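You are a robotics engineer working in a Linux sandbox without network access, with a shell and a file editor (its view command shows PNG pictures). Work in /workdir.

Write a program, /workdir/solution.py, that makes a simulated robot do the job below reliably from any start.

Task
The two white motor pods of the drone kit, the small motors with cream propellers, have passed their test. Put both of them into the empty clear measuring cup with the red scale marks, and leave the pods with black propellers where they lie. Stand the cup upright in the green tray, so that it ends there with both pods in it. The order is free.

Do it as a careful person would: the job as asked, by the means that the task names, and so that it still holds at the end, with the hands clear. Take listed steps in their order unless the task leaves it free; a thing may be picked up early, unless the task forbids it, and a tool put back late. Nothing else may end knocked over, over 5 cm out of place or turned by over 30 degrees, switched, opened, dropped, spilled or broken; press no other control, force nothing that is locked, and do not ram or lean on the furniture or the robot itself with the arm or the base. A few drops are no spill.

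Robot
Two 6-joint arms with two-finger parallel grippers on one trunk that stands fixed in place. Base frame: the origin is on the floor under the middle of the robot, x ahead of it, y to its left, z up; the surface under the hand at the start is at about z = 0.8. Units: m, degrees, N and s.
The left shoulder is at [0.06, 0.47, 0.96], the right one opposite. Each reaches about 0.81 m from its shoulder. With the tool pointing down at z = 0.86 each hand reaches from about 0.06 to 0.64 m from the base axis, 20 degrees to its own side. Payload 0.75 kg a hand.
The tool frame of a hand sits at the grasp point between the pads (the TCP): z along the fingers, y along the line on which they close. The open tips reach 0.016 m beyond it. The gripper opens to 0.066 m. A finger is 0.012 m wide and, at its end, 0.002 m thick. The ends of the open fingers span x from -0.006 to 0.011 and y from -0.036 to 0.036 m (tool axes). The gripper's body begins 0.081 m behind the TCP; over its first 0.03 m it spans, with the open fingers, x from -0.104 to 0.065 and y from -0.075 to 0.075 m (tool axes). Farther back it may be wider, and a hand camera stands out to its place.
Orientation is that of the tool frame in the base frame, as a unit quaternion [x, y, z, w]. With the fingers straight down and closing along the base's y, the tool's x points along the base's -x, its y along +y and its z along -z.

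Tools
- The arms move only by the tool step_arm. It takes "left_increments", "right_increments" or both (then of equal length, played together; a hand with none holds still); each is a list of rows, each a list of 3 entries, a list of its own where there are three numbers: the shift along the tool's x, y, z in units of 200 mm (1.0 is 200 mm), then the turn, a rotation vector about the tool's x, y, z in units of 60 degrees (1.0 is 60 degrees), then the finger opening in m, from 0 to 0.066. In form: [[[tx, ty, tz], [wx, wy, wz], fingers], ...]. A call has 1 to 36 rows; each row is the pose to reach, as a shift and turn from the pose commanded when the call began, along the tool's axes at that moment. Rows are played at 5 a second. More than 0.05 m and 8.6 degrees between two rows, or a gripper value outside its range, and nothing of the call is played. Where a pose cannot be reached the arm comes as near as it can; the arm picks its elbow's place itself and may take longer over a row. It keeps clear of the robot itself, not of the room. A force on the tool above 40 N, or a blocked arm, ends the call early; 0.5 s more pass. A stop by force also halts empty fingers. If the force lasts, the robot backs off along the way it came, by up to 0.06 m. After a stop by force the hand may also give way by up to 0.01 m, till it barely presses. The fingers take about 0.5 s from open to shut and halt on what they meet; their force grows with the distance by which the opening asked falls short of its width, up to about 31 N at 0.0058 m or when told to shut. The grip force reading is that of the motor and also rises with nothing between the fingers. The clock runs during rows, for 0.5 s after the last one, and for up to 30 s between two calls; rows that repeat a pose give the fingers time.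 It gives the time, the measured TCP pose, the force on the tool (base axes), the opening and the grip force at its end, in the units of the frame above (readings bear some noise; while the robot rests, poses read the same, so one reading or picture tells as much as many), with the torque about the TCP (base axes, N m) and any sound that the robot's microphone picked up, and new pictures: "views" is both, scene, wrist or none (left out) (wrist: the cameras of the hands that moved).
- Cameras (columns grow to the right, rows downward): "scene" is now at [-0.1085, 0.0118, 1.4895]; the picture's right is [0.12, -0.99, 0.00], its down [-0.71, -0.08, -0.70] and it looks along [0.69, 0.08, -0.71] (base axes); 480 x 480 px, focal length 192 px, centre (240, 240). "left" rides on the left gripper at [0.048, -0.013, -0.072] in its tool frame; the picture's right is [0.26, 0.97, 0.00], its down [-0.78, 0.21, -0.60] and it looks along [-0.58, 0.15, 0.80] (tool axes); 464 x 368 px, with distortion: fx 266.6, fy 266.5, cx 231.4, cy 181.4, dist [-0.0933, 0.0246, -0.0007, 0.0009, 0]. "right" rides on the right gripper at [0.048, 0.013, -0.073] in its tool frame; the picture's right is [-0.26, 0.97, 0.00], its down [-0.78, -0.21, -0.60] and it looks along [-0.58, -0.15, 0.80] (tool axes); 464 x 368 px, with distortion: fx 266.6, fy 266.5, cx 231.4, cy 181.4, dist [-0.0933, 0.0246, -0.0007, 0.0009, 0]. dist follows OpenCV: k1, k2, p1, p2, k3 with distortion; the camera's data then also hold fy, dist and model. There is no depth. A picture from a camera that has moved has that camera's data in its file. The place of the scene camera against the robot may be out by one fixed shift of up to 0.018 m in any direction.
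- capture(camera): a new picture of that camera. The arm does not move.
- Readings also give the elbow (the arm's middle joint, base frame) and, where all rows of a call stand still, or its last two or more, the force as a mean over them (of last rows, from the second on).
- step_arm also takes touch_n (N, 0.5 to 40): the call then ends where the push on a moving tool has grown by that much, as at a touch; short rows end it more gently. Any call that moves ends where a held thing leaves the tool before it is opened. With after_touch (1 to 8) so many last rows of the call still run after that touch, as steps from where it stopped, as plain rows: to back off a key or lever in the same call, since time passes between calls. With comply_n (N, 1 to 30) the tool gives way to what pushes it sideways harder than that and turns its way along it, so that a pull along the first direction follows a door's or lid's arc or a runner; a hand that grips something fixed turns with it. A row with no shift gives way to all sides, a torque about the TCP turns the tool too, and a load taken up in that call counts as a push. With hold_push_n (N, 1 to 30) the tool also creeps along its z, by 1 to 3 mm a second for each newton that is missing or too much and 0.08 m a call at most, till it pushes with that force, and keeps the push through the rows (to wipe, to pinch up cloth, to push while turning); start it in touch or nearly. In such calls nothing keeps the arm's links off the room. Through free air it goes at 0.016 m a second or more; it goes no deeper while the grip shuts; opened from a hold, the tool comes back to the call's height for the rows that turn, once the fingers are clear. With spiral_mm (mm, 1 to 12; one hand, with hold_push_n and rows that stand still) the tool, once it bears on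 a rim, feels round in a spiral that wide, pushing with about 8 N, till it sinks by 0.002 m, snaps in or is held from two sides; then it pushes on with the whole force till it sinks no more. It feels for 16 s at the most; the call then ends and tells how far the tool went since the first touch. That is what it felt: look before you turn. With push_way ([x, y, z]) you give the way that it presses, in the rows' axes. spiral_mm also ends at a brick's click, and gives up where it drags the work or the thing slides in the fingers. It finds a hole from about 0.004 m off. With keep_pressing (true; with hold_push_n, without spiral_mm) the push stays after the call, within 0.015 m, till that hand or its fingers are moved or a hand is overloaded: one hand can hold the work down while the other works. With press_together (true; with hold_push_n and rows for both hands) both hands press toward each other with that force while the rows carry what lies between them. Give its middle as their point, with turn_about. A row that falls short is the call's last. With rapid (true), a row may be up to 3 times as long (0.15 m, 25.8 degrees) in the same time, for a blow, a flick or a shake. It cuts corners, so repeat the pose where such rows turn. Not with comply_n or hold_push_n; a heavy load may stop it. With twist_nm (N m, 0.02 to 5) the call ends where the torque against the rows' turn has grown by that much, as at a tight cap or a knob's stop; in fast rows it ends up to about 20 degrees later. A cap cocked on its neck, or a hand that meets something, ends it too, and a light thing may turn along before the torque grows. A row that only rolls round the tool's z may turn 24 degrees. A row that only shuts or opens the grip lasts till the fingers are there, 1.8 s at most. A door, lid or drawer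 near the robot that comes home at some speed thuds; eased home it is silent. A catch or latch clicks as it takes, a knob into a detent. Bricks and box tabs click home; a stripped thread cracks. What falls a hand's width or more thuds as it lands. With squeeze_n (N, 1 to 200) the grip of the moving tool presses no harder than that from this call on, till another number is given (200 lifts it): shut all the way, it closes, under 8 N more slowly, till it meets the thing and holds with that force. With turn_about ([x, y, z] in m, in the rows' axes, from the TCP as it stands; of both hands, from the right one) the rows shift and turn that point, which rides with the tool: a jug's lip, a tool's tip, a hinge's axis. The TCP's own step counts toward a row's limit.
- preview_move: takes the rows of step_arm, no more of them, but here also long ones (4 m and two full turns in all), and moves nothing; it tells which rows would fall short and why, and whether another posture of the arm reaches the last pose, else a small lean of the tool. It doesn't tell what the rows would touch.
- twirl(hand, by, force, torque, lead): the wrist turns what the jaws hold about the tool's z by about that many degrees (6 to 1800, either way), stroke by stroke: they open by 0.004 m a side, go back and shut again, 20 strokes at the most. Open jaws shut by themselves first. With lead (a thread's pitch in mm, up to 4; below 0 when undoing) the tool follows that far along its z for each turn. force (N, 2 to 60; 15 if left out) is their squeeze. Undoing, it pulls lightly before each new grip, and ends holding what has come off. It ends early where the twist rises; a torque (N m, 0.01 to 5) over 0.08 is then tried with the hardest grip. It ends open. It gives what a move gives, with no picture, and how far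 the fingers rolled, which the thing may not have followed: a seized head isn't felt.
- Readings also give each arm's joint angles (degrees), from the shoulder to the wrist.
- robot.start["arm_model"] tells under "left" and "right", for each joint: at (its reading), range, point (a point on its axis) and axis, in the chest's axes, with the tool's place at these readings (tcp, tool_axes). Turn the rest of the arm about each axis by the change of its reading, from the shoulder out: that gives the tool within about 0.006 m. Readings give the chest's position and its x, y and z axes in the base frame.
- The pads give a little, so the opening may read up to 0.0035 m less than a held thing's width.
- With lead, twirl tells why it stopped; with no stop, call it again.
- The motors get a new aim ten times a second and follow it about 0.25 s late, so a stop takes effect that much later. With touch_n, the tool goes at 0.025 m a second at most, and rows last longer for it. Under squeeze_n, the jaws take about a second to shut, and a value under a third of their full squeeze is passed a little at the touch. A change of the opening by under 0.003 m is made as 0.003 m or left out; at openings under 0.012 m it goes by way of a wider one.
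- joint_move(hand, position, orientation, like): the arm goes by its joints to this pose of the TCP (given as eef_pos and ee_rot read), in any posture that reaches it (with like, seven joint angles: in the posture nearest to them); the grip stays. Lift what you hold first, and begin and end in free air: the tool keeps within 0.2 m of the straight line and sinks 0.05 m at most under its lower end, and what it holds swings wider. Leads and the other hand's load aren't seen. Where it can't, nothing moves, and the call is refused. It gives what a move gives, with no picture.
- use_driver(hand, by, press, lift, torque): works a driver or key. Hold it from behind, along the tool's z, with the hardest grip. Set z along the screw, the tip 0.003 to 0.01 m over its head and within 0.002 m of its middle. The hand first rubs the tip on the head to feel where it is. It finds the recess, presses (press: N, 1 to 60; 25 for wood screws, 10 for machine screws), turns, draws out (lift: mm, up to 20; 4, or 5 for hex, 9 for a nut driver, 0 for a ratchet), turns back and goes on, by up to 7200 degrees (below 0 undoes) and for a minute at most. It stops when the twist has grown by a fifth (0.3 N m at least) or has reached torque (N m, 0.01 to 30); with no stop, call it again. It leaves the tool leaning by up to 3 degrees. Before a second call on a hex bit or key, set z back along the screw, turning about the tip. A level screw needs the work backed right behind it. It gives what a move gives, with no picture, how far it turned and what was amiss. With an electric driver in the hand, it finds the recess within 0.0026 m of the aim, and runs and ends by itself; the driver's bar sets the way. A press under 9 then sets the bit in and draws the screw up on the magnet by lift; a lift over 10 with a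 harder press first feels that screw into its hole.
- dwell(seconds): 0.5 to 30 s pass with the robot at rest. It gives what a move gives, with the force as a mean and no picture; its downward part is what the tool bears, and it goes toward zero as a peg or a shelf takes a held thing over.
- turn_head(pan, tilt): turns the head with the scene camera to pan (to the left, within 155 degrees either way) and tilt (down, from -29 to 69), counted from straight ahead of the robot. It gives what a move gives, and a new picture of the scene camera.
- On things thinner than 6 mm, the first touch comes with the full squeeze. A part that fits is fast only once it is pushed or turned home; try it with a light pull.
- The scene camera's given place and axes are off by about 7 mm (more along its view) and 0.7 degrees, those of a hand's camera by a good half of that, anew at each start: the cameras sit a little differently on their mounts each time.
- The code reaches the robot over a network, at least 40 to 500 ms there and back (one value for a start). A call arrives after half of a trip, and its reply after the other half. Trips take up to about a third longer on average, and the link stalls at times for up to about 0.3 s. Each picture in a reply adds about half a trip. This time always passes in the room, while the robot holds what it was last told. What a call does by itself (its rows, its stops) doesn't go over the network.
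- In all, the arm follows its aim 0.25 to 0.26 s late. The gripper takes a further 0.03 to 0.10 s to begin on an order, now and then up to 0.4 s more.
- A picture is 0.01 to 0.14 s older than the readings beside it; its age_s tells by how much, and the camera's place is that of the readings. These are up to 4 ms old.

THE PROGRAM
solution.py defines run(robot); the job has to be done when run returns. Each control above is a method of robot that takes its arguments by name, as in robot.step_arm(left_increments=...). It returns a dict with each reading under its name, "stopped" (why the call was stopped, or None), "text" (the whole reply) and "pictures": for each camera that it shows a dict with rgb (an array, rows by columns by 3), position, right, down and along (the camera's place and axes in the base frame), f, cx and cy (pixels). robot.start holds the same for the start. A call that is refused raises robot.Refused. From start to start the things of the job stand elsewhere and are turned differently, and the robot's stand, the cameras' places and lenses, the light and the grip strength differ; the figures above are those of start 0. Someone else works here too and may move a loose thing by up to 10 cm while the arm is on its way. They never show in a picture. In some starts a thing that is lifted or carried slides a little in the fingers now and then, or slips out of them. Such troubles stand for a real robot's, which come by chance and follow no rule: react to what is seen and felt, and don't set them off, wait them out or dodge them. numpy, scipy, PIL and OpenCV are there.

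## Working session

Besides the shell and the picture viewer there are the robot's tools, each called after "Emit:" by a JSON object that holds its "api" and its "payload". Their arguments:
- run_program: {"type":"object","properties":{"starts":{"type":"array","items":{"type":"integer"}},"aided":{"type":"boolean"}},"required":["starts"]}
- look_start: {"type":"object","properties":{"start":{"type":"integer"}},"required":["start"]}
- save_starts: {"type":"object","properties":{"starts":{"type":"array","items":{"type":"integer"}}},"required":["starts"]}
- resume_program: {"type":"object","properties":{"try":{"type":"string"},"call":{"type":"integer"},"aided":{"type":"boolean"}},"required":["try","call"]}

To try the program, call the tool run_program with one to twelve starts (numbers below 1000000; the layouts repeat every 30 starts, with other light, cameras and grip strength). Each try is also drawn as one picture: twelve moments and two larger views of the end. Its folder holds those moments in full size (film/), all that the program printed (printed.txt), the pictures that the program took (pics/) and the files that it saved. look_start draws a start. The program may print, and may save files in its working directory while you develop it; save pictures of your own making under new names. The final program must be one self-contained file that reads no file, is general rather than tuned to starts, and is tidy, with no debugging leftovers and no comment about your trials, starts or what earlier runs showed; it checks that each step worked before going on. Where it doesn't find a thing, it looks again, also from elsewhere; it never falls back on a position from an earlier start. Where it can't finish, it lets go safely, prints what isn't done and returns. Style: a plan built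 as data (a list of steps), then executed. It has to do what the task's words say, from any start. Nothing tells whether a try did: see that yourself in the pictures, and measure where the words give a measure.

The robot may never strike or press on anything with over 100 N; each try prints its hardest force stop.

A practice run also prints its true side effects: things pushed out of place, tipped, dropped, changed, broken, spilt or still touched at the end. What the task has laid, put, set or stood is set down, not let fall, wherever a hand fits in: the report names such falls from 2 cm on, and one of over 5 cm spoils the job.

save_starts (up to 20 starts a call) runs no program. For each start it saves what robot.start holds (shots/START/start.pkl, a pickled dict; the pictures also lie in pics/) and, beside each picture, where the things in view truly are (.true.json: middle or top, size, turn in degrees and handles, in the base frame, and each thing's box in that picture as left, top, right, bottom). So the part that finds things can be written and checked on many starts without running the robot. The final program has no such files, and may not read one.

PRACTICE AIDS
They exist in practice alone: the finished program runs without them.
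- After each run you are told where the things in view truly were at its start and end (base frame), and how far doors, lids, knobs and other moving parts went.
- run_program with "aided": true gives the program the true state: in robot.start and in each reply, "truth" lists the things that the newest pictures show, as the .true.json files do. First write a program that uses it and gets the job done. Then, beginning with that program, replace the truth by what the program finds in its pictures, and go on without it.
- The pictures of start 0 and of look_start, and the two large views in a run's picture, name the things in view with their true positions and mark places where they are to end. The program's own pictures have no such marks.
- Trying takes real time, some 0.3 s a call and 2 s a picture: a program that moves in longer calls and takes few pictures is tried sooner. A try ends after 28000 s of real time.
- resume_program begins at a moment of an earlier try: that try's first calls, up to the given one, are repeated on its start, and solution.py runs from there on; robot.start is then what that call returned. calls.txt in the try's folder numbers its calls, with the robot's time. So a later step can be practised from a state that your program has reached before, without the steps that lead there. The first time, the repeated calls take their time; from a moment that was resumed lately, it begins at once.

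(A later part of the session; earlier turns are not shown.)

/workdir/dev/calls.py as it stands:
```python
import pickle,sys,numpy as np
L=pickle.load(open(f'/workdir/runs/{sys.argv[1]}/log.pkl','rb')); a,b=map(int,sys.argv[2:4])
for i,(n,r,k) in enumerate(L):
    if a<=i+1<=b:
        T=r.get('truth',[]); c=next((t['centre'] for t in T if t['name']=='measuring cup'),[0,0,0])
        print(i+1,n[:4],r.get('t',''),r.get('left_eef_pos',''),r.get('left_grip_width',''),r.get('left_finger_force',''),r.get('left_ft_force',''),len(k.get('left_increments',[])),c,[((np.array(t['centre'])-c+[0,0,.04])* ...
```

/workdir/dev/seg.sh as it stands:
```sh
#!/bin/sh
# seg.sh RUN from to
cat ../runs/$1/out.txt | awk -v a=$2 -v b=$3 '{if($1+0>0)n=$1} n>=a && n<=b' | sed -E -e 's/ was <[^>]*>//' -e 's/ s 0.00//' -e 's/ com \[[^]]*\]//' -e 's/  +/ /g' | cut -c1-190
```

Emit:
{"api": "run_program", "payload": {"starts": [107,108,109,110,111,112,113], "aided": true}}

```text
start 107: the program ran to its end; ended at 472 s after 190 calls; force stops 0; side effects: none; picture: runs/038_start107/film.png
truly, at the start (base frame, m): white clockwise motor pod middle [0.654, 0.119, 0.82], turned 2.0 degrees; measuring cup middle [0.306, 0.142, 0.84], turned 126.0 degrees; white clockwise motor pod middle [0.578, 0.052, 0.816], turned -63.0 degrees; green pass tray top [0.334, -0.035, 0.803], turned -124.0 degrees; pass tray middle [0.334, -0.035, 0.811], turned -124.0 degrees; arm card middle [0.497, 0.184, 0.804], turned 177.0 degrees; micro plug middle [0.478, 0.056, 0.802], turned -93.0 degrees; hub power key middle [0.523, 0.373, 0.806], slid to -0.0 (shut 0.0, open 0.002); guide cover middle [0.56, 0.191, 0.803], turned to -0.0 degrees (shut 0.0, open 178.0); build guide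 middle [0.56, 0.191, 0.802], turned -86.0 degrees; parts list middle [0.565, 0.189, 0.8], its own corners [[0.487, 0.238, 0.8], [0.494, 0.13, 0.8], [0.644, 0.141, 0.8], [0.636, 0.248, 0.8]], 100% lying open; zip bag middle [0.508, 0.068, 0.803], its own corners [[0.462, 0.1, 0.804], [0.458, 0.042, 0.805], [0.552, 0.036, 0.802], [0.556, 0.094, 0.805]], 100% lying open; arm card middle [0.532, -0.074, 0.801], turned -88.0 degrees; charging lead middle [0.507, 0.07, 0.801]; USB plug middle [0.518, 0.074, 0.803], turned -124.0 degrees; arm card middle [0.591, 0.181, 0.806], turned 180.0 degrees
truly, at the end (base frame, m): white clockwise motor pod middle [0.338, -0.03, 0.876], turned 177.0 degrees; measuring cup middle [0.334, -0.034, 0.844], turned 125.0 degrees; white clockwise motor pod middle [0.33, -0.034, 0.866], turned -119.0 degrees; green pass tray top [0.334, -0.035, 0.803], turned -124.0 degrees; charger mode slider middle [0.602, -0.416, 0.838], slid to 0.0 (shut 0.0, open 0.032); flight hub middle [0.55, 0.4, 0.809], turned -90.0 degrees; guide cover middle [0.56, 0.191, 0.803], turned to -0.0 degrees (shut 0.0, open 178.0); arm card middle [0.597, 0.192, 0.804], turned -180.0 degrees; charger start key middle [0.603, -0.486, 0.833], slid to -0.0 (shut 0.0, open 0.002); arm card middle [0.591, 0.181, 0.806], turned 180.0 degrees; arm card middle [0.497, 0.184, 0.804], turned 177.0 degrees; mixing pot middle [0.7, 0.25, 0.82], turned -90.0 degrees; flight cell middle [0.51, -0.452, 0.804], turned 6.0 degrees; flight cell middle [0.518, -0.396, 0.804], turned -7.0 degrees; cell charger middle [0.64, -0.45, 0.817], turned -90.0 degrees; flight cell middle [0.518, -0.508, 0.804], turned 19.0 degrees
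truly, parts that move: hub power key slides from 0 (shut) to 2 (open) mm: -0 at the start, -0 to -0 on the way, -0 at the end; guide cover turns from 0 (shut) to 178 (open) degrees: -0 at the start, -0 to -0 on the way, -0 at the end; throttle dial turns from 0 (shut) to 120 (open) degrees: 0 at the start, 0 to 0 on the way, 0 at the end; thrust stand switch turns from 0 (shut) to 24 (open) degrees: 0 at the start, 0 to 0 on the way, 0 at the end; propeller turns from 0 (shut) to 360 (open) degrees: 1.3 at the start, 0 to 14.7 on the way, 14.7 at the end; charger mode slider slides from 0 (shut) to 32 (open) mm: 0 at the start, 0 to 0 on the way, 0 at the end; bottom third parts cabinet drawer slides from 0 (shut) to 125 (open) mm: 0 at the start, 0 to 0 on the way, 0 at the end; propeller turns from 0 (shut) to 360 (open) degrees: 0 at the start, 0 to 1.4 on the way, 1.4 at the end
Both white pods are in the cup, and the cup stands in the tray.

start 108: the program ran to its end; ended at 552 s after 237 calls; force stops 0; side effects: none; picture: runs/038_start108/film.png
truly, at the start (base frame, m): white clockwise motor pod middle [0.654, 0.119, 0.82], turned 2.0 degrees; measuring cup middle [0.396, 0.15, 0.84], turned 39.0 degrees; white clockwise motor pod middle [0.578, 0.052, 0.816], turned -63.0 degrees; green pass tray top [0.298, -0.018, 0.803], turned -5.0 degrees; pass tray middle [0.298, -0.018, 0.811], turned -5.0 degrees; arm card middle [0.497, 0.184, 0.804], turned 177.0 degrees; guide cover middle [0.56, 0.19, 0.803], turned to -0.0 degrees (shut 0.0, open 178.0); build guide middle [0.56, 0.19, 0.802], turned -86.0 degrees; micro plug middle [0.478, 0.056, 0.802], turned -93.0 degrees; hub power key middle [0.523, 0.373, 0.806],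 slid to -0.0 (shut 0.0, open 0.002); parts list middle [0.565, 0.189, 0.8], its own corners [[0.487, 0.237, 0.8], [0.494, 0.13, 0.8], [0.644, 0.14, 0.8], [0.636, 0.248, 0.8]], 100% lying open; zip bag middle [0.508, 0.068, 0.803], its own corners [[0.462, 0.1, 0.804], [0.458, 0.042, 0.805], [0.552, 0.036, 0.802], [0.556, 0.094, 0.805]], 100% lying open; charging lead middle [0.507, 0.07, 0.801]; USB plug middle [0.518, 0.074, 0.803], turned -124.0 degrees; arm card middle [0.591, 0.181, 0.806], turned 180.0 degrees; arm card middle [0.597, 0.192, 0.804], turned -180.0 degrees
truly, at the end (base frame, m): white clockwise motor pod middle [0.298, -0.007, 0.875], turned -172.0 degrees; measuring cup middle [0.299, -0.018, 0.844], turned 36.0 degrees; white clockwise motor pod middle [0.29, -0.007, 0.866], turned 73.0 degrees; green pass tray top [0.298, -0.018, 0.803], turned -5.0 degrees; flight hub middle [0.55, 0.4, 0.809], turned -90.0 degrees; guide cover middle [0.56, 0.19, 0.803], turned to -0.0 degrees (shut 0.0, open 178.0); charger mode slider middle [0.602, -0.416, 0.838], slid to 0.0 (shut 0.0, open 0.032); arm card middle [0.597, 0.192, 0.804], turned -180.0 degrees; arm card middle [0.591, 0.181, 0.806], turned 180.0 degrees; arm card middle [0.497, 0.184, 0.804], turned 177.0 degrees; charger start key middle [0.603, -0.486, 0.833], slid to -0.0 (shut 0.0, open 0.002); mixing pot middle [0.7, 0.25, 0.82], turned -90.0 degrees; flight cell middle [0.51, -0.452, 0.804], turned 6.0 degrees; flight cell middle [0.518, -0.396, 0.804], turned -7.0 degrees; black anticlockwise motor pod middle [0.589, 0.116, 0.821], turned 87.0 degrees; flight cell middle [0.518, -0.508, 0.804], turned 19.0 degrees
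truly, parts that move: guide cover turns from 0 (shut) to 178 (open) degrees: -0 at the start, -0 to -0 on the way, -0 at the end; hub power key slides from 0 (shut) to 2 (open) mm: -0 at the start, -0 to -0 on the way, -0 at the end; charger start key slides from 0 (shut) to 2 (open) mm: -0 at the start, -0 to -0 on the way, -0 at the end; throttle dial turns from 0 (shut) to 120 (open) degrees: 0 at the start, 0 to 0 on the way, 0 at the end; charger mode slider slides from 0 (shut) to 32 (open) mm: 0 at the start, 0 to 0 on the way, 0 at the end; thrust stand switch turns from 0 (shut) to 24 (open) degrees: 0 at the start, 0 to 0 on the way, 0 at the end; propeller turns from 0 (shut) to 360 (open) degrees: 0 at the start, -1.4 to 161.2 on the way, -1.4 at the end; propeller turns from 0 (shut) to 360 (open) degrees: 0 at the start, 0 to 0 on the way, 0 at the end
Trying to pick up a white pod: the fingers missed a pod.
Trying to put it into the cup as well: the pod has slid in the fingers.
Both white pods are in the cup, and the cup stands in the tray.

start 109: the program ran to its end; ended at 662 s after 240 calls; force stops 0; side effects: none; picture: runs/038_start109/film.png
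truly, at the start (base frame, m): white clockwise motor pod middle [0.654, 0.069, 0.82], turned 2.0 degrees; measuring cup middle [0.28, 0.162, 0.84], turned 9.0 degrees; white clockwise motor pod middle [0.578, 0.002, 0.816], turned -63.0 degrees; green pass tray top [0.273, -0.132, 0.803], turned -103.0 degrees; pass tray middle [0.273, -0.132, 0.811], turned -103.0 degrees; micro plug middle [0.478, 0.006, 0.802], turned -93.0 degrees; arm card middle [0.497, 0.134, 0.804], turned 177.0 degrees; zip bag middle [0.508, 0.018, 0.803], its own corners [[0.462, 0.05, 0.804], [0.458, -0.008, 0.805], [0.552, -0.014, 0.802], [0.556, 0.044, 0.805]], 100% lying open; charging lead middle [0.507, 0.02, 0.801]; USB plug middle [0.518, 0.024, 0.803], turned -124.0 degrees; arm card middle [0.532, -0.125, 0.801], turned -88.0 degrees; guide cover middle [0.56, 0.14, 0.803], turned to -0.0 degrees (shut 0.0, open 178.0); build guide middle [0.56, 0.14, 0.802], turned -86.0 degrees; hub power key middle [0.523, 0.323, 0.806], slid to -0.0 (shut 0.0, open 0.002); parts list middle [0.565, 0.139, 0.8], its own corners [[0.487, 0.187, 0.8], [0.494, 0.08, 0.8], [0.644, 0.09, 0.8], [0.636, 0.198, 0.8]], 100% lying open; propeller middle [0.586, 0.023, 0.821], turned to 0.0 degrees (shut 0.0, open 360.0)
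truly, at the end (base frame, m): white clockwise motor pod middle [0.274, -0.132, 0.877], turned -168.0 degrees; measuring cup middle [0.274, -0.133, 0.844], turned 9.0 degrees; white clockwise motor pod middle [0.27, -0.132, 0.866], turned -125.0 degrees; green pass tray top [0.273, -0.132, 0.803], turned -103.0 degrees; flight hub middle [0.55, 0.35, 0.809], turned -90.0 degrees; charger mode slider middle [0.602, -0.466, 0.838], slid to 0.0 (shut 0.0, open 0.032); throttle dial middle [0.6, -0.32, 0.852], turned to 0.0 degrees (shut 0.0, open 120.0); flight cell middle [0.518, -0.446, 0.804], turned -7.0 degrees; guide cover middle [0.56, 0.14, 0.803], turned to -0.0 degrees (shut 0.0, open 178.0); charger start key middle [0.603, -0.536, 0.833], slid to -0.0 (shut 0.0, open 0.002); flight cell middle [0.51, -0.502, 0.804], turned 6.0 degrees; mixing pot middle [0.7, 0.2, 0.82], turned -90.0 degrees; arm card middle [0.591, 0.131, 0.806], turned 180.0 degrees; arm card middle [0.497, 0.134, 0.804], turned 177.0 degrees; cell charger middle [0.64, -0.5, 0.817], turned -90.0 degrees; flight cell middle [0.518, -0.558, 0.804], turned 19.0 degrees
truly, parts that move: guide cover turns from 0 (shut) to 178 (open) degrees: -0 at the start, -0 to -0 on the way, -0 at the end; hub power key slides from 0 (shut) to 2 (open) mm: -0 at the start, -0 to -0 on the way, -0 at the end; propeller turns from 0 (shut) to 360 (open) degrees: 0 at the start, 0 to 15.3 on the way, 1.3 at the end; charger mode slider slides from 0 (shut) to 32 (open) mm: 0 at the start, 0 to 0 on the way, 0 at the end; throttle dial turns from 0 (shut) to 120 (open) degrees: 0 at the start, 0 to 0 on the way, 0 at the end; thrust stand switch turns from 0 (shut) to 24 (open) degrees: 0 at the start,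 0 to 0 on the way, 0 at the end; test key slides from 0 (shut) to 2 (open) mm: -0 at the start, -0 to -0 on the way, -0 at the end; propeller turns from 0 (shut) to 360 (open) degrees: 0 at the start, 0 to 0.2 on the way, 0.2 at the end
Trying to stand the cup in the tray: the tray may have been moved.
Both white pods are in the cup, and the cup stands in the tray.

start 110: the program ran to its end; ended at 566 s after 227 calls; force stops 0; side effects: none; picture: runs/038_start110/film.png
truly, at the start (base frame, m): white clockwise motor pod middle [0.654, 0.119, 0.82], turned 2.0 degrees; measuring cup middle [0.277, 0.161, 0.84], turned 166.0 degrees; white clockwise motor pod middle [0.578, 0.052, 0.816], turned -63.0 degrees; green pass tray top [0.335, -0.083, 0.803], turned -16.0 degrees; pass tray middle [0.335, -0.083, 0.811], turned -16.0 degrees; arm card middle [0.532, -0.074, 0.801], turned -88.0 degrees; arm card middle [0.497, 0.184, 0.804], turned 177.0 degrees; zip bag middle [0.508, 0.068, 0.803], its own corners [[0.462, 0.1, 0.804], [0.458, 0.042, 0.805], [0.552, 0.036, 0.802], [0.556, 0.094, 0.805]], 100% lying open; charging lead middle [0.507, 0.07, 0.801]; USB plug middle [0.518, 0.074, 0.803], turned -124.0 degrees; guide cover middle [0.56, 0.191, 0.803], turned to -0.0 degrees (shut 0.0, open 178.0); build guide middle [0.56, 0.191, 0.802], turned -86.0 degrees; parts list middle [0.565, 0.189, 0.8], its own corners [[0.487, 0.238, 0.8], [0.494, 0.13, 0.8], [0.644, 0.141, 0.8], [0.636, 0.248, 0.8]], 100% lying open; throttle dial middle [0.6, -0.27, 0.852], turned to 0.0 degrees (shut 0.0, open 120.0); propeller middle [0.586, 0.073, 0.821], turned to 0.0 degrees (shut 0.0, open 360.0); black anticlockwise motor pod middle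 [0.589, 0.116, 0.821], turned 87.0 degrees
truly, at the end (base frame, m): white clockwise motor pod middle [0.334, -0.085, 0.874], turned -152.0 degrees; measuring cup middle [0.333, -0.085, 0.844], turned 164.0 degrees; white clockwise motor pod middle [0.327, -0.081, 0.865], turned -120.0 degrees; green pass tray top [0.335, -0.083, 0.803], turned -16.0 degrees; flight hub middle [0.55, 0.4, 0.809], turned -90.0 degrees; guide cover middle [0.56, 0.191, 0.803], turned to -0.0 degrees (shut 0.0, open 178.0); arm card middle [0.591, 0.181, 0.806], turned 180.0 degrees; arm card middle [0.497, 0.184, 0.804], turned 177.0 degrees; mixing pot middle [0.7, 0.25, 0.82], turned -90.0 degrees; charger mode slider middle [0.602, -0.416, 0.838], slid to 0.0 (shut 0.0, open 0.032); charger start key middle [0.603, -0.486, 0.833], slid to -0.0 (shut 0.0, open 0.002); flight cell middle [0.51, -0.452, 0.804], turned 6.0 degrees; flight cell middle [0.518, -0.396, 0.804], turned -7.0 degrees; flight cell middle [0.518, -0.508, 0.804], turned 19.0 degrees; cell charger middle [0.64, -0.45, 0.817], turned -90.0 degrees; flight cell middle [0.51, -0.564, 0.804], turned 32.0 degrees
truly, parts that move: guide cover turns from 0 (shut) to 178 (open) degrees: -0 at the start, -0 to -0 on the way, -0 at the end; throttle dial turns from 0 (shut) to 120 (open) degrees: 0 at the start, 0 to 0 on the way, 0 at the end; propeller turns from 0 (shut) to 360 (open) degrees: 0 at the start, 0 to 10.9 on the way, 0.1 at the end; thrust stand switch turns from 0 (shut) to 24 (open) degrees: 0 at the start, 0 to 0 on the way, 0 at the end; hub power key slides from 0 (shut) to 2 (open) mm: -0 at the start, -0 to -0 on the way, -0 at the end; test key slides from 0 (shut) to 2 (open) mm: -0 at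 the start, -0 to -0 on the way, -0 at the end; propeller turns from 0 (shut) to 360 (open) degrees: 1.3 at the start, 1.3 to 1.3 on the way, 1.3 at the end; propeller turns from 0 (shut) to 360 (open) degrees: 0 at the start, 0 to 0.1 on the way, 0.1 at the end
Both white pods are in the cup, and the cup stands in the tray.

start 111: the program ran to its end; ended at 484 s after 202 calls; force stops 0; side effects: none; picture: runs/038_start111/film.png
truly, at the start (base frame, m): white clockwise motor pod middle [0.654, 0.119, 0.82], turned 2.0 degrees; measuring cup middle [0.317, 0.23, 0.84], turned 162.0 degrees; white clockwise motor pod middle [0.578, 0.052, 0.816], turned -63.0 degrees; green pass tray top [0.373, -0.04, 0.803], turned 9.0 degrees; pass tray middle [0.373, -0.04, 0.811], turned 9.0 degrees; arm card middle [0.497, 0.184, 0.804], turned 177.0 degrees; guide cover middle [0.56, 0.191, 0.803], turned to -0.0 degrees (shut 0.0, open 178.0); build guide middle [0.56, 0.191, 0.802], turned -86.0 degrees; micro plug middle [0.478, 0.056, 0.802], turned -93.0 degrees; hub power key middle [0.523, 0.373, 0.806], slid to -0.0 (shut 0.0, open 0.002); parts list middle [0.565, 0.189, 0.8], its own corners [[0.487, 0.238, 0.8], [0.494, 0.13, 0.8], [0.644, 0.141, 0.8], [0.636, 0.248, 0.8]], 100% lying open; zip bag middle [0.508, 0.068, 0.803], its own corners [[0.462, 0.1, 0.804], [0.458, 0.042, 0.805], [0.552, 0.036, 0.802], [0.556, 0.094, 0.805]], 100% lying open; charging lead middle [0.507, 0.07, 0.801]; USB plug middle [0.518, 0.074, 0.803], turned -124.0 degrees; arm card middle [0.591, 0.181, 0.806], turned 180.0 degrees; arm card middle [0.532, -0.074, 0.801], turned -88.0 degrees
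truly, at the end (base frame, m): white clockwise motor pod middle [0.369, -0.04, 0.875], turned 163.0 degrees; measuring cup middle [0.373, -0.042, 0.844], turned 162.0 degrees; white clockwise motor pod middle [0.379, -0.044, 0.864], turned -114.0 degrees; green pass tray top [0.373, -0.04, 0.803], turned 9.0 degrees; charger mode slider middle [0.602, -0.416, 0.838], slid to 0.0 (shut 0.0, open 0.032); flight hub middle [0.55, 0.4, 0.809], turned -90.0 degrees; guide cover middle [0.56, 0.191, 0.803], turned to -0.0 degrees (shut 0.0, open 178.0); arm card middle [0.597, 0.192, 0.804], turned -180.0 degrees; charger start key middle [0.603, -0.486, 0.833], slid to -0.0 (shut 0.0, open 0.002); arm card middle [0.591, 0.181, 0.806], turned 180.0 degrees; arm card middle [0.497, 0.184, 0.804], turned 177.0 degrees; flight cell middle [0.51, -0.452, 0.804], turned 6.0 degrees; mixing pot middle [0.7, 0.25, 0.82], turned -90.0 degrees; flight cell middle [0.518, -0.396, 0.804], turned -7.0 degrees; flight cell middle [0.518, -0.508, 0.804], turned 19.0 degrees; cell charger middle [0.64, -0.45, 0.817], turned -90.0 degrees
truly, parts that move: guide cover turns from 0 (shut) to 178 (open) degrees: -0 at the start, -0 to -0 on the way, -0 at the end; hub power key slides from 0 (shut) to 2 (open) mm: -0 at the start, -0 to -0 on the way, -0 at the end; charger start key slides from 0 (shut) to 2 (open) mm: -0 at the start, -0 to -0 on the way, -0 at the end; throttle dial turns from 0 (shut) to 120 (open) degrees: 0 at the start, 0 to 0 on the way, 0 at the end; charger mode slider slides from 0 (shut) to 32 (open) mm: 0 at the start, 0 to 0 on the way, 0 at the end; thrust stand switch turns from 0 (shut) to 24 (open) degrees: 0 at the start, 0 to 0 on the way, 0 at the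 end; propeller turns from 0 (shut) to 360 (open) degrees: 0 at the start, -1.8 to 5.9 on the way, -1.8 at the end; propeller turns from 0 (shut) to 360 (open) degrees: 0 at the start, 0 to 0.1 on the way, 0.1 at the end
Both white pods are in the cup, and the cup stands in the tray.

start 112: the program ran to its end; ended at 689 s after 283 calls; force stops 0; side effects: none; picture: runs/038_start112/film.png
truly, at the start (base frame, m): white clockwise motor pod middle [0.654, 0.169, 0.82], turned 2.0 degrees; measuring cup middle [0.363, 0.116, 0.84], turned 62.0 degrees; white clockwise motor pod middle [0.578, 0.102, 0.816], turned -63.0 degrees; green pass tray top [0.267, -0.033, 0.803], turned 87.0 degrees; pass tray middle [0.267, -0.033, 0.811], turned 87.0 degrees; arm card middle [0.497, 0.234, 0.804], turned 177.0 degrees; zip bag middle [0.508, 0.118, 0.803], its own corners [[0.462, 0.15, 0.804], [0.458, 0.092, 0.805], [0.552, 0.086, 0.802], [0.556, 0.144, 0.805]], 100% lying open; guide cover middle [0.56, 0.24, 0.803], turned to -0.0 degrees (shut 0.0, open 178.0); build guide middle [0.56, 0.24, 0.802], turned -86.0 degrees; parts list middle [0.565, 0.239, 0.8], its own corners [[0.487, 0.287, 0.8], [0.494, 0.18, 0.8], [0.644, 0.19, 0.8], [0.636, 0.298, 0.8]], 100% lying open; hub power key middle [0.523, 0.423, 0.806], slid to -0.0 (shut 0.0, open 0.002); arm card middle [0.591, 0.231, 0.806], turned 180.0 degrees; black anticlockwise motor pod middle [0.589, 0.166, 0.821], turned 87.0 degrees; arm card middle [0.597, 0.242, 0.804], turned -180.0 degrees; propeller middle [0.586, 0.123, 0.821], turned to 0.0 degrees (shut 0.0, open 360.0); arm card middle [0.532, -0.025, 0.801], turned -88.0 degrees
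truly, at the end (base frame, m): white clockwise motor pod middle [0.262, -0.033, 0.874], turned 143.0 degrees; measuring cup middle [0.266, -0.035, 0.844], turned 62.0 degrees; white clockwise motor pod middle [0.271, -0.037, 0.864], turned -116.0 degrees; green pass tray top [0.267, -0.033, 0.803], turned 87.0 degrees; guide cover middle [0.56, 0.24, 0.803], turned to -0.0 degrees (shut 0.0, open 178.0); arm card middle [0.591, 0.231, 0.806], turned 180.0 degrees; arm card middle [0.497, 0.234, 0.804], turned 177.0 degrees; mixing pot middle [0.7, 0.3, 0.82], turned -90.0 degrees; charger start key middle [0.603, -0.436, 0.833], slid to -0.0 (shut 0.0, open 0.002); charger mode slider middle [0.602, -0.366, 0.838], slid to 0.0 (shut 0.0, open 0.032); flight hub middle [0.55, 0.45, 0.809], turned -90.0 degrees; flight cell middle [0.518, -0.458, 0.804], turned 19.0 degrees; flight cell middle [0.51, -0.402, 0.804], turned 6.0 degrees; zip bag middle [0.508, 0.118, 0.803], its own corners [[0.462, 0.15, 0.804], [0.458, 0.092, 0.805], [0.552, 0.086, 0.804], [0.556, 0.144, 0.806]], 100% lying open; flight cell middle [0.51, -0.514, 0.804], turned 32.0 degrees; flight cell middle [0.518, -0.346, 0.804], turned -7.0 degrees
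truly, parts that move: guide cover turns from 0 (shut) to 178 (open) degrees: -0 at the start, -0 to -0 on the way, -0 at the end; hub power key slides from 0 (shut) to 2 (open) mm: -0 at the start, -0 to -0 on the way, -0 at the end; propeller turns from 0 (shut) to 360 (open) degrees: 0 at the start, 0 to 7.4 on the way, 0 at the end; charger mode slider slides from 0 (shut) to 32 (open) mm: 0 at the start, 0 to 0 on the way, 0 at the end; throttle dial turns from 0 (shut) to 120 (open) degrees: 0 at the start, 0 to 0 on the way, 0 at the end; propeller turns from 0 (shut) to 360 (open) degrees: 1.3 at the start, 1.3 to 1.3 on the way, 1.3 at the end; propeller turns from 0 (shut) to 360 (open) degrees: 0 at the start, 0 to 0 on the way, 0 at the end; propeller turns from 0 (shut) to 360 (open) degrees: 0 at the start, 0 to 0 on the way, 0 at the end
Trying to stand the cup in the tray: the tray may have been moved.
Both white pods are in the cup, and the cup stands in the tray.

start 113: the program ran to its end; ended at 614 s after 217 calls; force stops 0; side effects: none; picture: runs/038_start113/film.png
truly, at the start (base frame, m): white clockwise motor pod middle [0.654, 0.169, 0.82], turned 2.0 degrees; measuring cup middle [0.272, 0.065, 0.84], turned -21.0 degrees; white clockwise motor pod middle [0.578, 0.102, 0.816], turned -63.0 degrees; green pass tray top [0.279, -0.135, 0.803], turned -146.0 degrees; pass tray middle [0.279, -0.135, 0.811], turned -146.0 degrees; torn arm card middle [0.516, 0.728, 0.801], turned -96.0 degrees; arm card middle [0.532, -0.025, 0.801], turned -88.0 degrees; throttle dial middle [0.6, -0.22, 0.852], turned to 0.0 degrees (shut 0.0, open 120.0); zip bag middle [0.508, 0.118, 0.803], its own corners [[0.462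, 0.15, 0.804], [0.458, 0.092, 0.805], [0.552, 0.086, 0.802], [0.556, 0.144, 0.805]], 100% lying open; charging lead middle [0.507, 0.12, 0.801]; remote throttle middle [0.642, 0.652, 0.836], slid to 0.0 (shut 0.0, open 0.036); remote power key middle [0.643, 0.598, 0.831], slid to -0.0 (shut 0.0, open 0.002); flight cell middle [0.518, -0.346, 0.804], turned -7.0 degrees; thrust stand middle [0.63, -0.18, 0.846], turned -90.0 degrees; pair key middle [0.643, 0.568, 0.831], slid to -0.0 (shut 0.0, open 0.002)
truly, at the end (base frame, m): white clockwise motor pod middle [0.27, -0.123, 0.876], turned -143.0 degrees; measuring cup middle [0.279, -0.137, 0.844], turned -22.0 degrees; white clockwise motor pod middle [0.282, -0.142, 0.865], turned -144.0 degrees; green pass tray top [0.279, -0.135, 0.803], turned -146.0 degrees; guide cover middle [0.56, 0.24, 0.803], turned to -0.0 degrees (shut 0.0, open 178.0); arm card middle [0.591, 0.231, 0.806], turned 180.0 degrees; arm card middle [0.597, 0.242, 0.804], turned -180.0 degrees; arm card middle [0.497, 0.234, 0.804], turned 177.0 degrees; black anticlockwise motor pod middle [0.589, 0.166, 0.821], turned 87.0 degrees; mixing pot middle [0.7, 0.3, 0.82], turned -90.0 degrees; flight hub middle [0.55, 0.45, 0.809], turned -90.0 degrees; charger start key middle [0.603, -0.436, 0.833], slid to -0.0 (shut 0.0, open 0.002); charger mode slider middle [0.602, -0.366, 0.838], slid to 0.0 (shut 0.0, open 0.032); flight cell middle [0.51, -0.402, 0.804], turned 6.0 degrees; flight cell middle [0.518, -0.458, 0.804], turned 19.0 degrees; flight cell middle [0.51, -0.514, 0.804], turned 32.0 degrees
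truly, parts that move: throttle dial turns from 0 (shut) to 120 (open) degrees: 0 at the start, 0 to 0 on the way, 0 at the end; remote throttle slides from 0 (shut) to 36 (open) mm: 0 at the start, 0 to 0 on the way, 0 at the end; remote power key slides from 0 (shut) to 2 (open) mm: -0 at the start, -0 to -0 on the way, -0 at the end; pair key slides from 0 (shut) to 2 (open) mm: -0 at the start, -0 to -0 on the way, -0 at the end; charger mode slider slides from 0 (shut) to 32 (open) mm: 0 at the start, 0 to 0 on the way, 0 at the end; guide cover turns from 0 (shut) to 178 (open) degrees: -0 at the start, -0 to -0 on the way, -0 at the end; propeller turns from 0 (shut) to 360 (open) degrees: 1.3 at the start, 0 to 8.4 on the way, 0.1 at the end; hub power key slides from 0 (shut) to 2 (open) mm: -0 at the start, -0 to -0 on the way, -0 at the end
Both white pods are in the cup, and the cup stands in the tray.
```

```bash
cd /workdir/dev; grep -h "tray below" ../runs/03[1-8]_start*/out.txt | awk '{printf "%.2f ", $5}'; echo; grep -H "tray below" ../runs/030_start*/out.txt | sed 's/..\/runs\///' | tr '\n' ';'; echo; grep "tray below" ../runs/038_start109/out.txt ../runs/038_start112/out.txt ../runs/033_start6[156]/out.txt | sed 's/..\/runs\///'; ./seg.sh 038_start108 95 125 | cut -c1-150; python calls.py 038_start108 103 116
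```

```text
0.86 0.62 0.74 0.78 0.87 0.55 0.62 0.83 0.89 1.00 0.57 0.62 0.75 0.86 0.99 0.81 0.77 0.60 0.53 0.64 0.39 0.39 0.56 0.55 1.00 0.81 0.99 0.81 0.59 0.59 0.71 1.00 0.55 0.56 1.00 
030_start0/out.txt:101 t259 tray below 0.8348;030_start18/out.txt:66 t141 tray below 0;030_start18/out.txt:123 t274 tray below 0.6312;030_start2/out.txt:58 t122 tray below 0.953;030_start3/out.txt:65 t157 tray below 0.8713;030_start4/out.txt:63 t150 tray below 0.2567;030_start4/out.txt:113 t262 tray below 0.8361;030_start5/out.txt:60 t146 tray below 0.1377;030_start5/out.txt:109 t257 tray below 0.7716;
038_start109/out.txt:60 t164 tray below 0.5936
038_start109/out.txt:105 t286 tray below 0.5931
038_start112/out.txt:58 t142 tray below 0.5533
038_start112/out.txt:101 t253 tray below 0.5619
033_start61/out.txt:62 t146 tray below 0.5966
033_start61/out.txt:108 t253 tray below 0.532
033_start65/out.txt:65 t142 tray below 0.3921
033_start65/out.txt:107 t237 tray below 0.3889
033_start66/out.txt:61 t163 tray below 0.5615
033_start66/out.txt:103 t283 tray below 0.5479
98 t232 pods at [0.618 0.112 0.82 ] 
 <W hub [0.5879 0.0753 0.8205] z [0.76 0.48 0.44] b -32 s 0.41>
 <W hub [0.6434 0.1385 0.8036] z [-0.02 1. -0.09] b 56 s 0.38>
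 <b hub [0.6491 0.0566 0.8031] z [-0.1 -0.99 -0.12] b 56 s 0.36>
 <b hub [0.603 0.1364 0.8053] z [ 0.95 0.32 -0.02] b 52 s 0.35>
98 t232 STEP pick up a white pod
106 t256 ready <W hub [0.5868 0.0754 0.8207] z [0.72 0.5 0.48] b -32 s 0.20> shift 0.00107 0.2746
 hub err(tool) [-1.1 -0.8 1. ] axis err [4.3 0. 1.5] q [ 44. 47. 58. -23. 47. -8.]
113 t269 shut 0.0006
 TRUE cup [0.3, -0.021, 0.844] 0 [[354.0, 140.0, 16.0], [276.0, 71.0, 13.0]]
PRINT Trying to pick up a white pod: the fingers missed a pod.
115 t274 STEP find both white pods
SOUND 124 heard thud
103 step 253.4 [0.5621, 0.0595, 0.8805] 0.0171 0.0 [1.7, -0.5, -7.0] 4 [0.3, -0.021, 0.844] [[354, 140, 16], [278, 73, 12]] 
104 step 254.9 [0.5635, 0.0603, 0.8838] 0.0171 0.0 [-5.2, 5.3, -6.7] 4 [0.3, -0.021, 0.844] [[354, 140, 16], [278, 73, 12]] 
105 step 256.4 [0.563, 0.0591, 0.8819] 0.0171 0.1 [18.9, -20.3, -2.3] 4 [0.3, -0.021, 0.844] [[354, 140, 16], [278, 73, 12]] 
106 capt      0 [0.3, -0.021, 0.844] [[354, 140, 16], [278, 73, 12]] 
107 step 259.1 [0.5747, 0.0584, 0.8627] 0.0171 0.0 [-19.4, 18.5, 1.5] 8 [0.3, -0.021, 0.844] [[354, 140, 16], [278, 73, 12]] 
108 step 260.8 [0.581, 0.0547, 0.8576] 0.0171 0.2 [-22.3, 20.3, 0.2] 5 [0.3, -0.021, 0.844] [[354, 140, 16], [278, 73, 12]] 
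109 step 262.3 [0.5788, 0.0568, 0.8546] 0.0171 0.0 [13.9, -12.0, -4.5] 4 [0.3, -0.021, 0.844] [[354, 140, 16], [278, 73, 12]] 
110 step 263.8 [0.5798, 0.0558, 0.8579] 0.0171 0.0 [-3.3, 2.5, -8.4] 4 [0.3, -0.021, 0.844] [[354, 140, 16], [278, 73, 12]] 
111 step 265.3 [0.5815, 0.0572, 0.8593] 0.0171 0.1 [11.6, -11.2, -4.0] 4 [0.3, -0.021, 0.844] [[354, 140, 16], [278, 73, 12]] 
112 step 266.8 [0.5796, 0.0585, 0.853] 0.0171 0.1 [-14.5, 15.1, 2.2] 4 [0.3, -0.021, 0.844] [[354, 140, 16], [278, 73, 12]] 
113 step 269.4 [0.5797, 0.058, 0.8527] 0.0006 33.6 [1.3, -1.7, 3.0] 8 [0.3, -0.021, 0.844] [[354, 140, 16], [276, 71, 13]] 
114 step 271.3 [0.5824, 0.0602, 0.8534] 0.015 0.1 [-0.9, 0.4, 3.1] 5 [0.3, -0.021, 0.844] [[354, 140, 16], [274, 69, 12]] 
115 step 274.0 [0.5632, 0.0588, 0.8822] 0.0156 0.1 [21.4, -19.9, -3.1] 10 [0.3, -0.021, 0.844] [[354, 140, 16], [261, 61, 40]] 
116 step 275.9 [0.5633, 0.0567, 0.9287] 0.0156 0.1 [6.7, -5.6, -6.4] 6 [0.3, -0.021, 0.844] [[354, 140, 16], [262, 58, 87]] 
```

```bash
cd /workdir; ls; wc -l src/*.py; cat src/c_arms.py
```

```text
dev
pics
runs
shots
solution.py
src
start0
  114 src/a_geometry.py
  270 src/b_cameras.py
  204 src/c_arms.py
   37 src/c_hand.py
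  108 src/d_cup.py
  311 src/e_pods.py
   89 src/f_bench.py
  209 src/g_plans.py
  540 src/h_job.py
 1882 total


# ---------------------------------------------------------------- arms

CRUISE = 0.135


def joint_play(q):
    """How far each soft joint rests from its aim after moving up (first row) or down (second row)."""
    upper, fore = np.sin(np.radians([q[1] + 11.2, q[1] + q[2]]))
    return np.array([[-0.17, -1.1 + 0.4 * upper + 1.25 * fore, -0.15, -0.2, -0.25, -0.29],
                     [0.17, -0.1 + 1.55 * upper + 1.85 * fore, 1.0, 0.15, 0.3, 0.25]])


def between(start, end, shares):
    """Poses on the straight way from one pose to another."""
    shares = np.asarray(shares, float)[:, None]
    return start[0] + shares * (end[0] - start[0]), spin(shares * spin_of(end[1] @ start[1].T)) @ start[1]


class Arm:
    """One arm with its gripper and camera; poses are true poses as far as the camera has learned them."""

    def __init__(self, robot, side):
        self.robot, self.side, self.eye = robot, side, Eye(side, robot.start)
        self.take(robot.start)
        self.aim, self.opening = None, min(self.width, WIDE_OPEN)
        self.way, self.learned = np.zeros(6, int), np.zeros((2, 6))
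        self.load, self.least_width = np.zeros((0, 4)), None
        self.barred, self.adrift = [], False

    def take(self, reply):
        axes = Rotation.from_quat(reply[self.side + "_ee_rot"]).as_matrix()
        self.q = inverse(self.side, np.array(reply[self.side + "_eef_pos"]), axes)
        self.width, self.squeeze = reply[self.side + "_grip_width"], reply[self.side + "_finger_force"]
        self.stopped, self.fell_short = reply.get("stopped"), "out of reach" in reply.get("text", "")

    @property
    def pose(self):
        return self.eye.tool_pose(self.q)

    def anchor(self):
        """Command the present posture outright, so that later rows start from a known aim."""
        aim = self.q - joint_play(self.q).mean(0)
        place, axes = forward(self.side, aim)
        self.take(self.robot.joint_move(hand=self.side, position=place.tolist(), like=np.insert(aim, 2, 0).tolist(),
                                        orientation=Rotation.from_matrix(axes).as_quat().tolist()))
        self.aim, self.adrift = aim, False

    def send(self, aims, **options):
        """Play joint aims as rows of step_arm; False if a call was stopped or fell short."""
        dense = [self.aim]
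        for aim in aims:
            a, b = forward(self.side, dense[-1]), forward(self.side, aim)
            parts = int(max(np.linalg.norm(b[0] - a[0]) / 0.04, angle_between(a[1], b[1]) / 7.0)) + 1
            dense.extend(np.linspace(dense[-1], aim, parts + 1)[1:])
        for first in range(0, len(dense) - 1, 22):
            places, axes = forward(self.side, np.array(dense[first:first + 23]))
            shifts = (places[1:] - places[0]) @ axes[0] / 0.2
            turns = np.degrees(spin_of(axes[0].T @ axes[1:])) / 60
            rows = [[s.tolist(), t.tolist(), float(self.opening)] for s, t in zip(shifts, turns)]
            self.take(self.robot.step_arm(**{self.side + "_increments": rows}, **options))
            self.aim = dense[first + len(rows)]
            if self.stopped:
                self.aim, self.adrift = self.q, True
            elif self.fell_short:
                self.aim, self.adrift = self.q - joint_play(self.q).mean(0), True
                self.barred.append(self.q)
            if self.least_width is not None and self.width < self.least_width:
                self.least_width = None
                raise Slipped("the fingers have closed further")
            if self.stopped or self.fell_short:
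                return False
        return True

    def follow(self, path, free=True, **options):
        """Move through joint readings, aiming past the play of each joint."""
        if self.aim is None:
            self.anchor()
        aims, at, aim, moved = [], self.q, self.aim, np.zeros(6, bool)
        for q in path:
            moves = np.abs(q - at) > 0.05
            self.way = np.where(moves, q < at, self.way).astype(int)
            past = (joint_play(q) + self.learned)[self.way, np.arange(6)]
            if not aims:
                aims.append(np.where(moves, at - past, aim))
            at, aim, moved = np.where(moves, q, at), np.where(moves, q - past, aim), moved | moves
            aims.append(aim)
        if not self.send(aims + [aim] * 2, **options):
            return False
        if free:
            self.learned[self.way, np.arange(6)] += np.where(moved, 0.8 * (self.q - at), 0.0)
            self.learned = np.clip(self.learned, -0.7, 0.7)
        return True

    def persist(self, q, way, **options):
        """Follow way() to q. Friction alone can stop a stretched arm, so go on after a stop while there is headway."""
        nearest, stalls = np.inf, 0
        while not self.follow(way(), **options):
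            left = np.abs(q - self.q).max()
            stalls, nearest = stalls + (left > nearest - 1.0), min(left, nearest)
            if stalls > 2:
                raise Trouble("the arm is held back")

    def ease(self, places, axes, least_elbow=JOINT_LOW[2]):
        """Degrees of room that the joints have at these tool poses; a stretched elbow counts as short of room."""
        q = self.eye.joints_for(places, axes)
        room = np.minimum(joint_room(q), 0.5 * (q[..., 2] - least_elbow))
        for posture in self.barred:
            room = np.minimum(room, np.abs(q - posture).max(-1) - 6)
        return np.where(clear_of_robot(self.side, *forward(self.side, q)), room, -90)

    def load_height(self, places, axes):
        return (axes[..., 2, :] @ self.load[:, :3].T - self.load[:, 3]).min(-1, initial=0.0) + places[..., 2] - TABLE

    def height(self, places, axes):
        """Height over the table of the lowest point of the hand and its load."""
        return np.min([*hand_heights(places, axes, self.opening), self.load_height(places, axes)], 0)

    def travel(self, q, step=0.04):
        """Swing to these joint readings, rising midway as far as needed to keep hand and load above everything."""
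        def way():
            places, _ = forward(self.side, np.linspace(self.q, q, 9))
            length = np.linalg.norm(np.diff(places, axis=0), axis=1).sum()
            shares = np.linspace(0, 1, int(max(length / step, np.abs(q - self.q).max() / (170 * step))) + 2)
            for rise in range(0, 30, 2):
                path = self.q + shares[:, None] * (q - self.q) - rise * np.sin(np.pi * shares)[:, None] * np.eye(6)[1]
                low = self.height(*self.eye.tool_pose(path))
                need = np.minimum(low[0] + 0.4 * length * shares, low[-1] + 0.4 * length * (1 - shares))
                if (low > np.minimum(need, CRUISE) - 0.003).all():
                    break
            return path[1:]
        if self.adrift:
            self.anchor()
        self.persist(q, way)

    def slide(self, pose, step=0.01, **options):
        """Go to a pose in a straight line."""
        def way():
            here = self.pose
            rows = int(max(np.linalg.norm(pose[0] - here[0]) / step, angle_between(pose[1], here[1]) / (300 * step))) + 1
            return self.eye.joints_for(*between(here, pose, np.arange(1, rows + 1) / rows))
        self.persist(self.eye.joints_for(*pose), way, **options)

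    def rise(self, height=CRUISE - 0.03):
        """Lift the hand straight up till it and its load are this high over the table."""
        place, axes = self.pose
        if self.height(place, axes) < height - 0.005:
            self.slide((place + (height - self.height(place, axes)) * UP, axes), 0.015)

    def settle(self, pose, within=0.0008, tries=4):
        """Take out what the soft joints have left of a move."""
        for _ in range(tries):
            here = self.pose
            if np.linalg.norm(pose[0] - here[0]) < within and angle_between(pose[1], here[1]) < 1.0:
                break
            self.slide(pose)
        self.adrift |= bool(np.linalg.norm(pose[0] - self.pose[0]) > 0.003)

    def grip(self, opening, rows=4, **options):
        self.opening = float(np.clip(opening, 0.0, WIDE_OPEN))
        if self.aim is None:
            self.anchor()
        return self.send([self.aim] * rows, **options)

    def let_go(self, opening):
        self.load, self.least_width = np.zeros((0, 4)), None
        self.grip(opening, 5)

    def look(self, learn=False):
        picture = self.robot.capture(camera=self.side)["pictures"][self.side]
        return self.eye.add(picture, self.width, learn and not len(self.load))

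    def hide_load(self, view):
        """Mark what the load covers in the latest view."""
        place, axes = self.pose
        return view.hide(np.c_[place + self.load[:, :3] @ axes.T, self.load[:, 3]])

    def outlooks(self, target, distance, slant):
        """Postures that show a place past the fingers and their load, with the line of sight and the drawback of each."""
        side, tilt, roll, farther = every(np.arange(-60, 61, 20), np.arange(0, 73, 6), np.arange(-165, 166, 15), [0, 0.04, 0.08])
        axes = tool_axes(bearing(self.side, target) + side, tilt, roll)
        offset, mount = self.eye.mount()
        beside = -np.sign(((self.load[:, :3] - offset) @ mount)[:, 0].sum())
        sight = axes @ mount @ unit([0.45 * beside, -0.35 if beside else -0.1, 1.0])
        places = target - (distance + farther)[:, None] * sight - axes @ offset
        q, lean = self.eye.joints_for(places, axes), np.degrees(np.arccos(-sight[:, 2]))
        fine = (self.ease(places, axes) > 8) & (self.height(places, axes) > target[2] - TABLE + 0.075)
        fine &= (lean < 64) & (np.abs(q[:, 3]) < 75) & (q[:, 2] > 40)
        if not fine.any():
            raise Trouble("a place cannot be looked at")
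        strain = 0.0006 * np.abs(q[:, 3]) + 0.02 * np.maximum(50 - q[:, 2], 0) + 0.022 * np.maximum(lean - slant, 0)
        return q[fine], sight[fine], (strain + 5 * farther)[fine]

    def tour(self, target, distance, slant, count):
        """Some of the outlooks, with lines of sight as different as the arm allows, in a handy order."""
        q, sight, strain = self.outlooks(target, distance, slant)
        chosen, apart = [], -sight[:, 2]
        while len(chosen) < count:
            chosen.append(np.argmax(apart - strain))
            apart = np.linalg.norm(sight[:, None] - sight[chosen], axis=-1).min(1)
            apart = np.where(apart < 0.1, apart - 1, apart)
        tour = sorted(q[chosen], key=lambda posture: posture[5])
        return tour[::-1] if abs(tour[-1][5] - self.q[5]) < abs(tour[0][5] - self.q[5]) else tour
```

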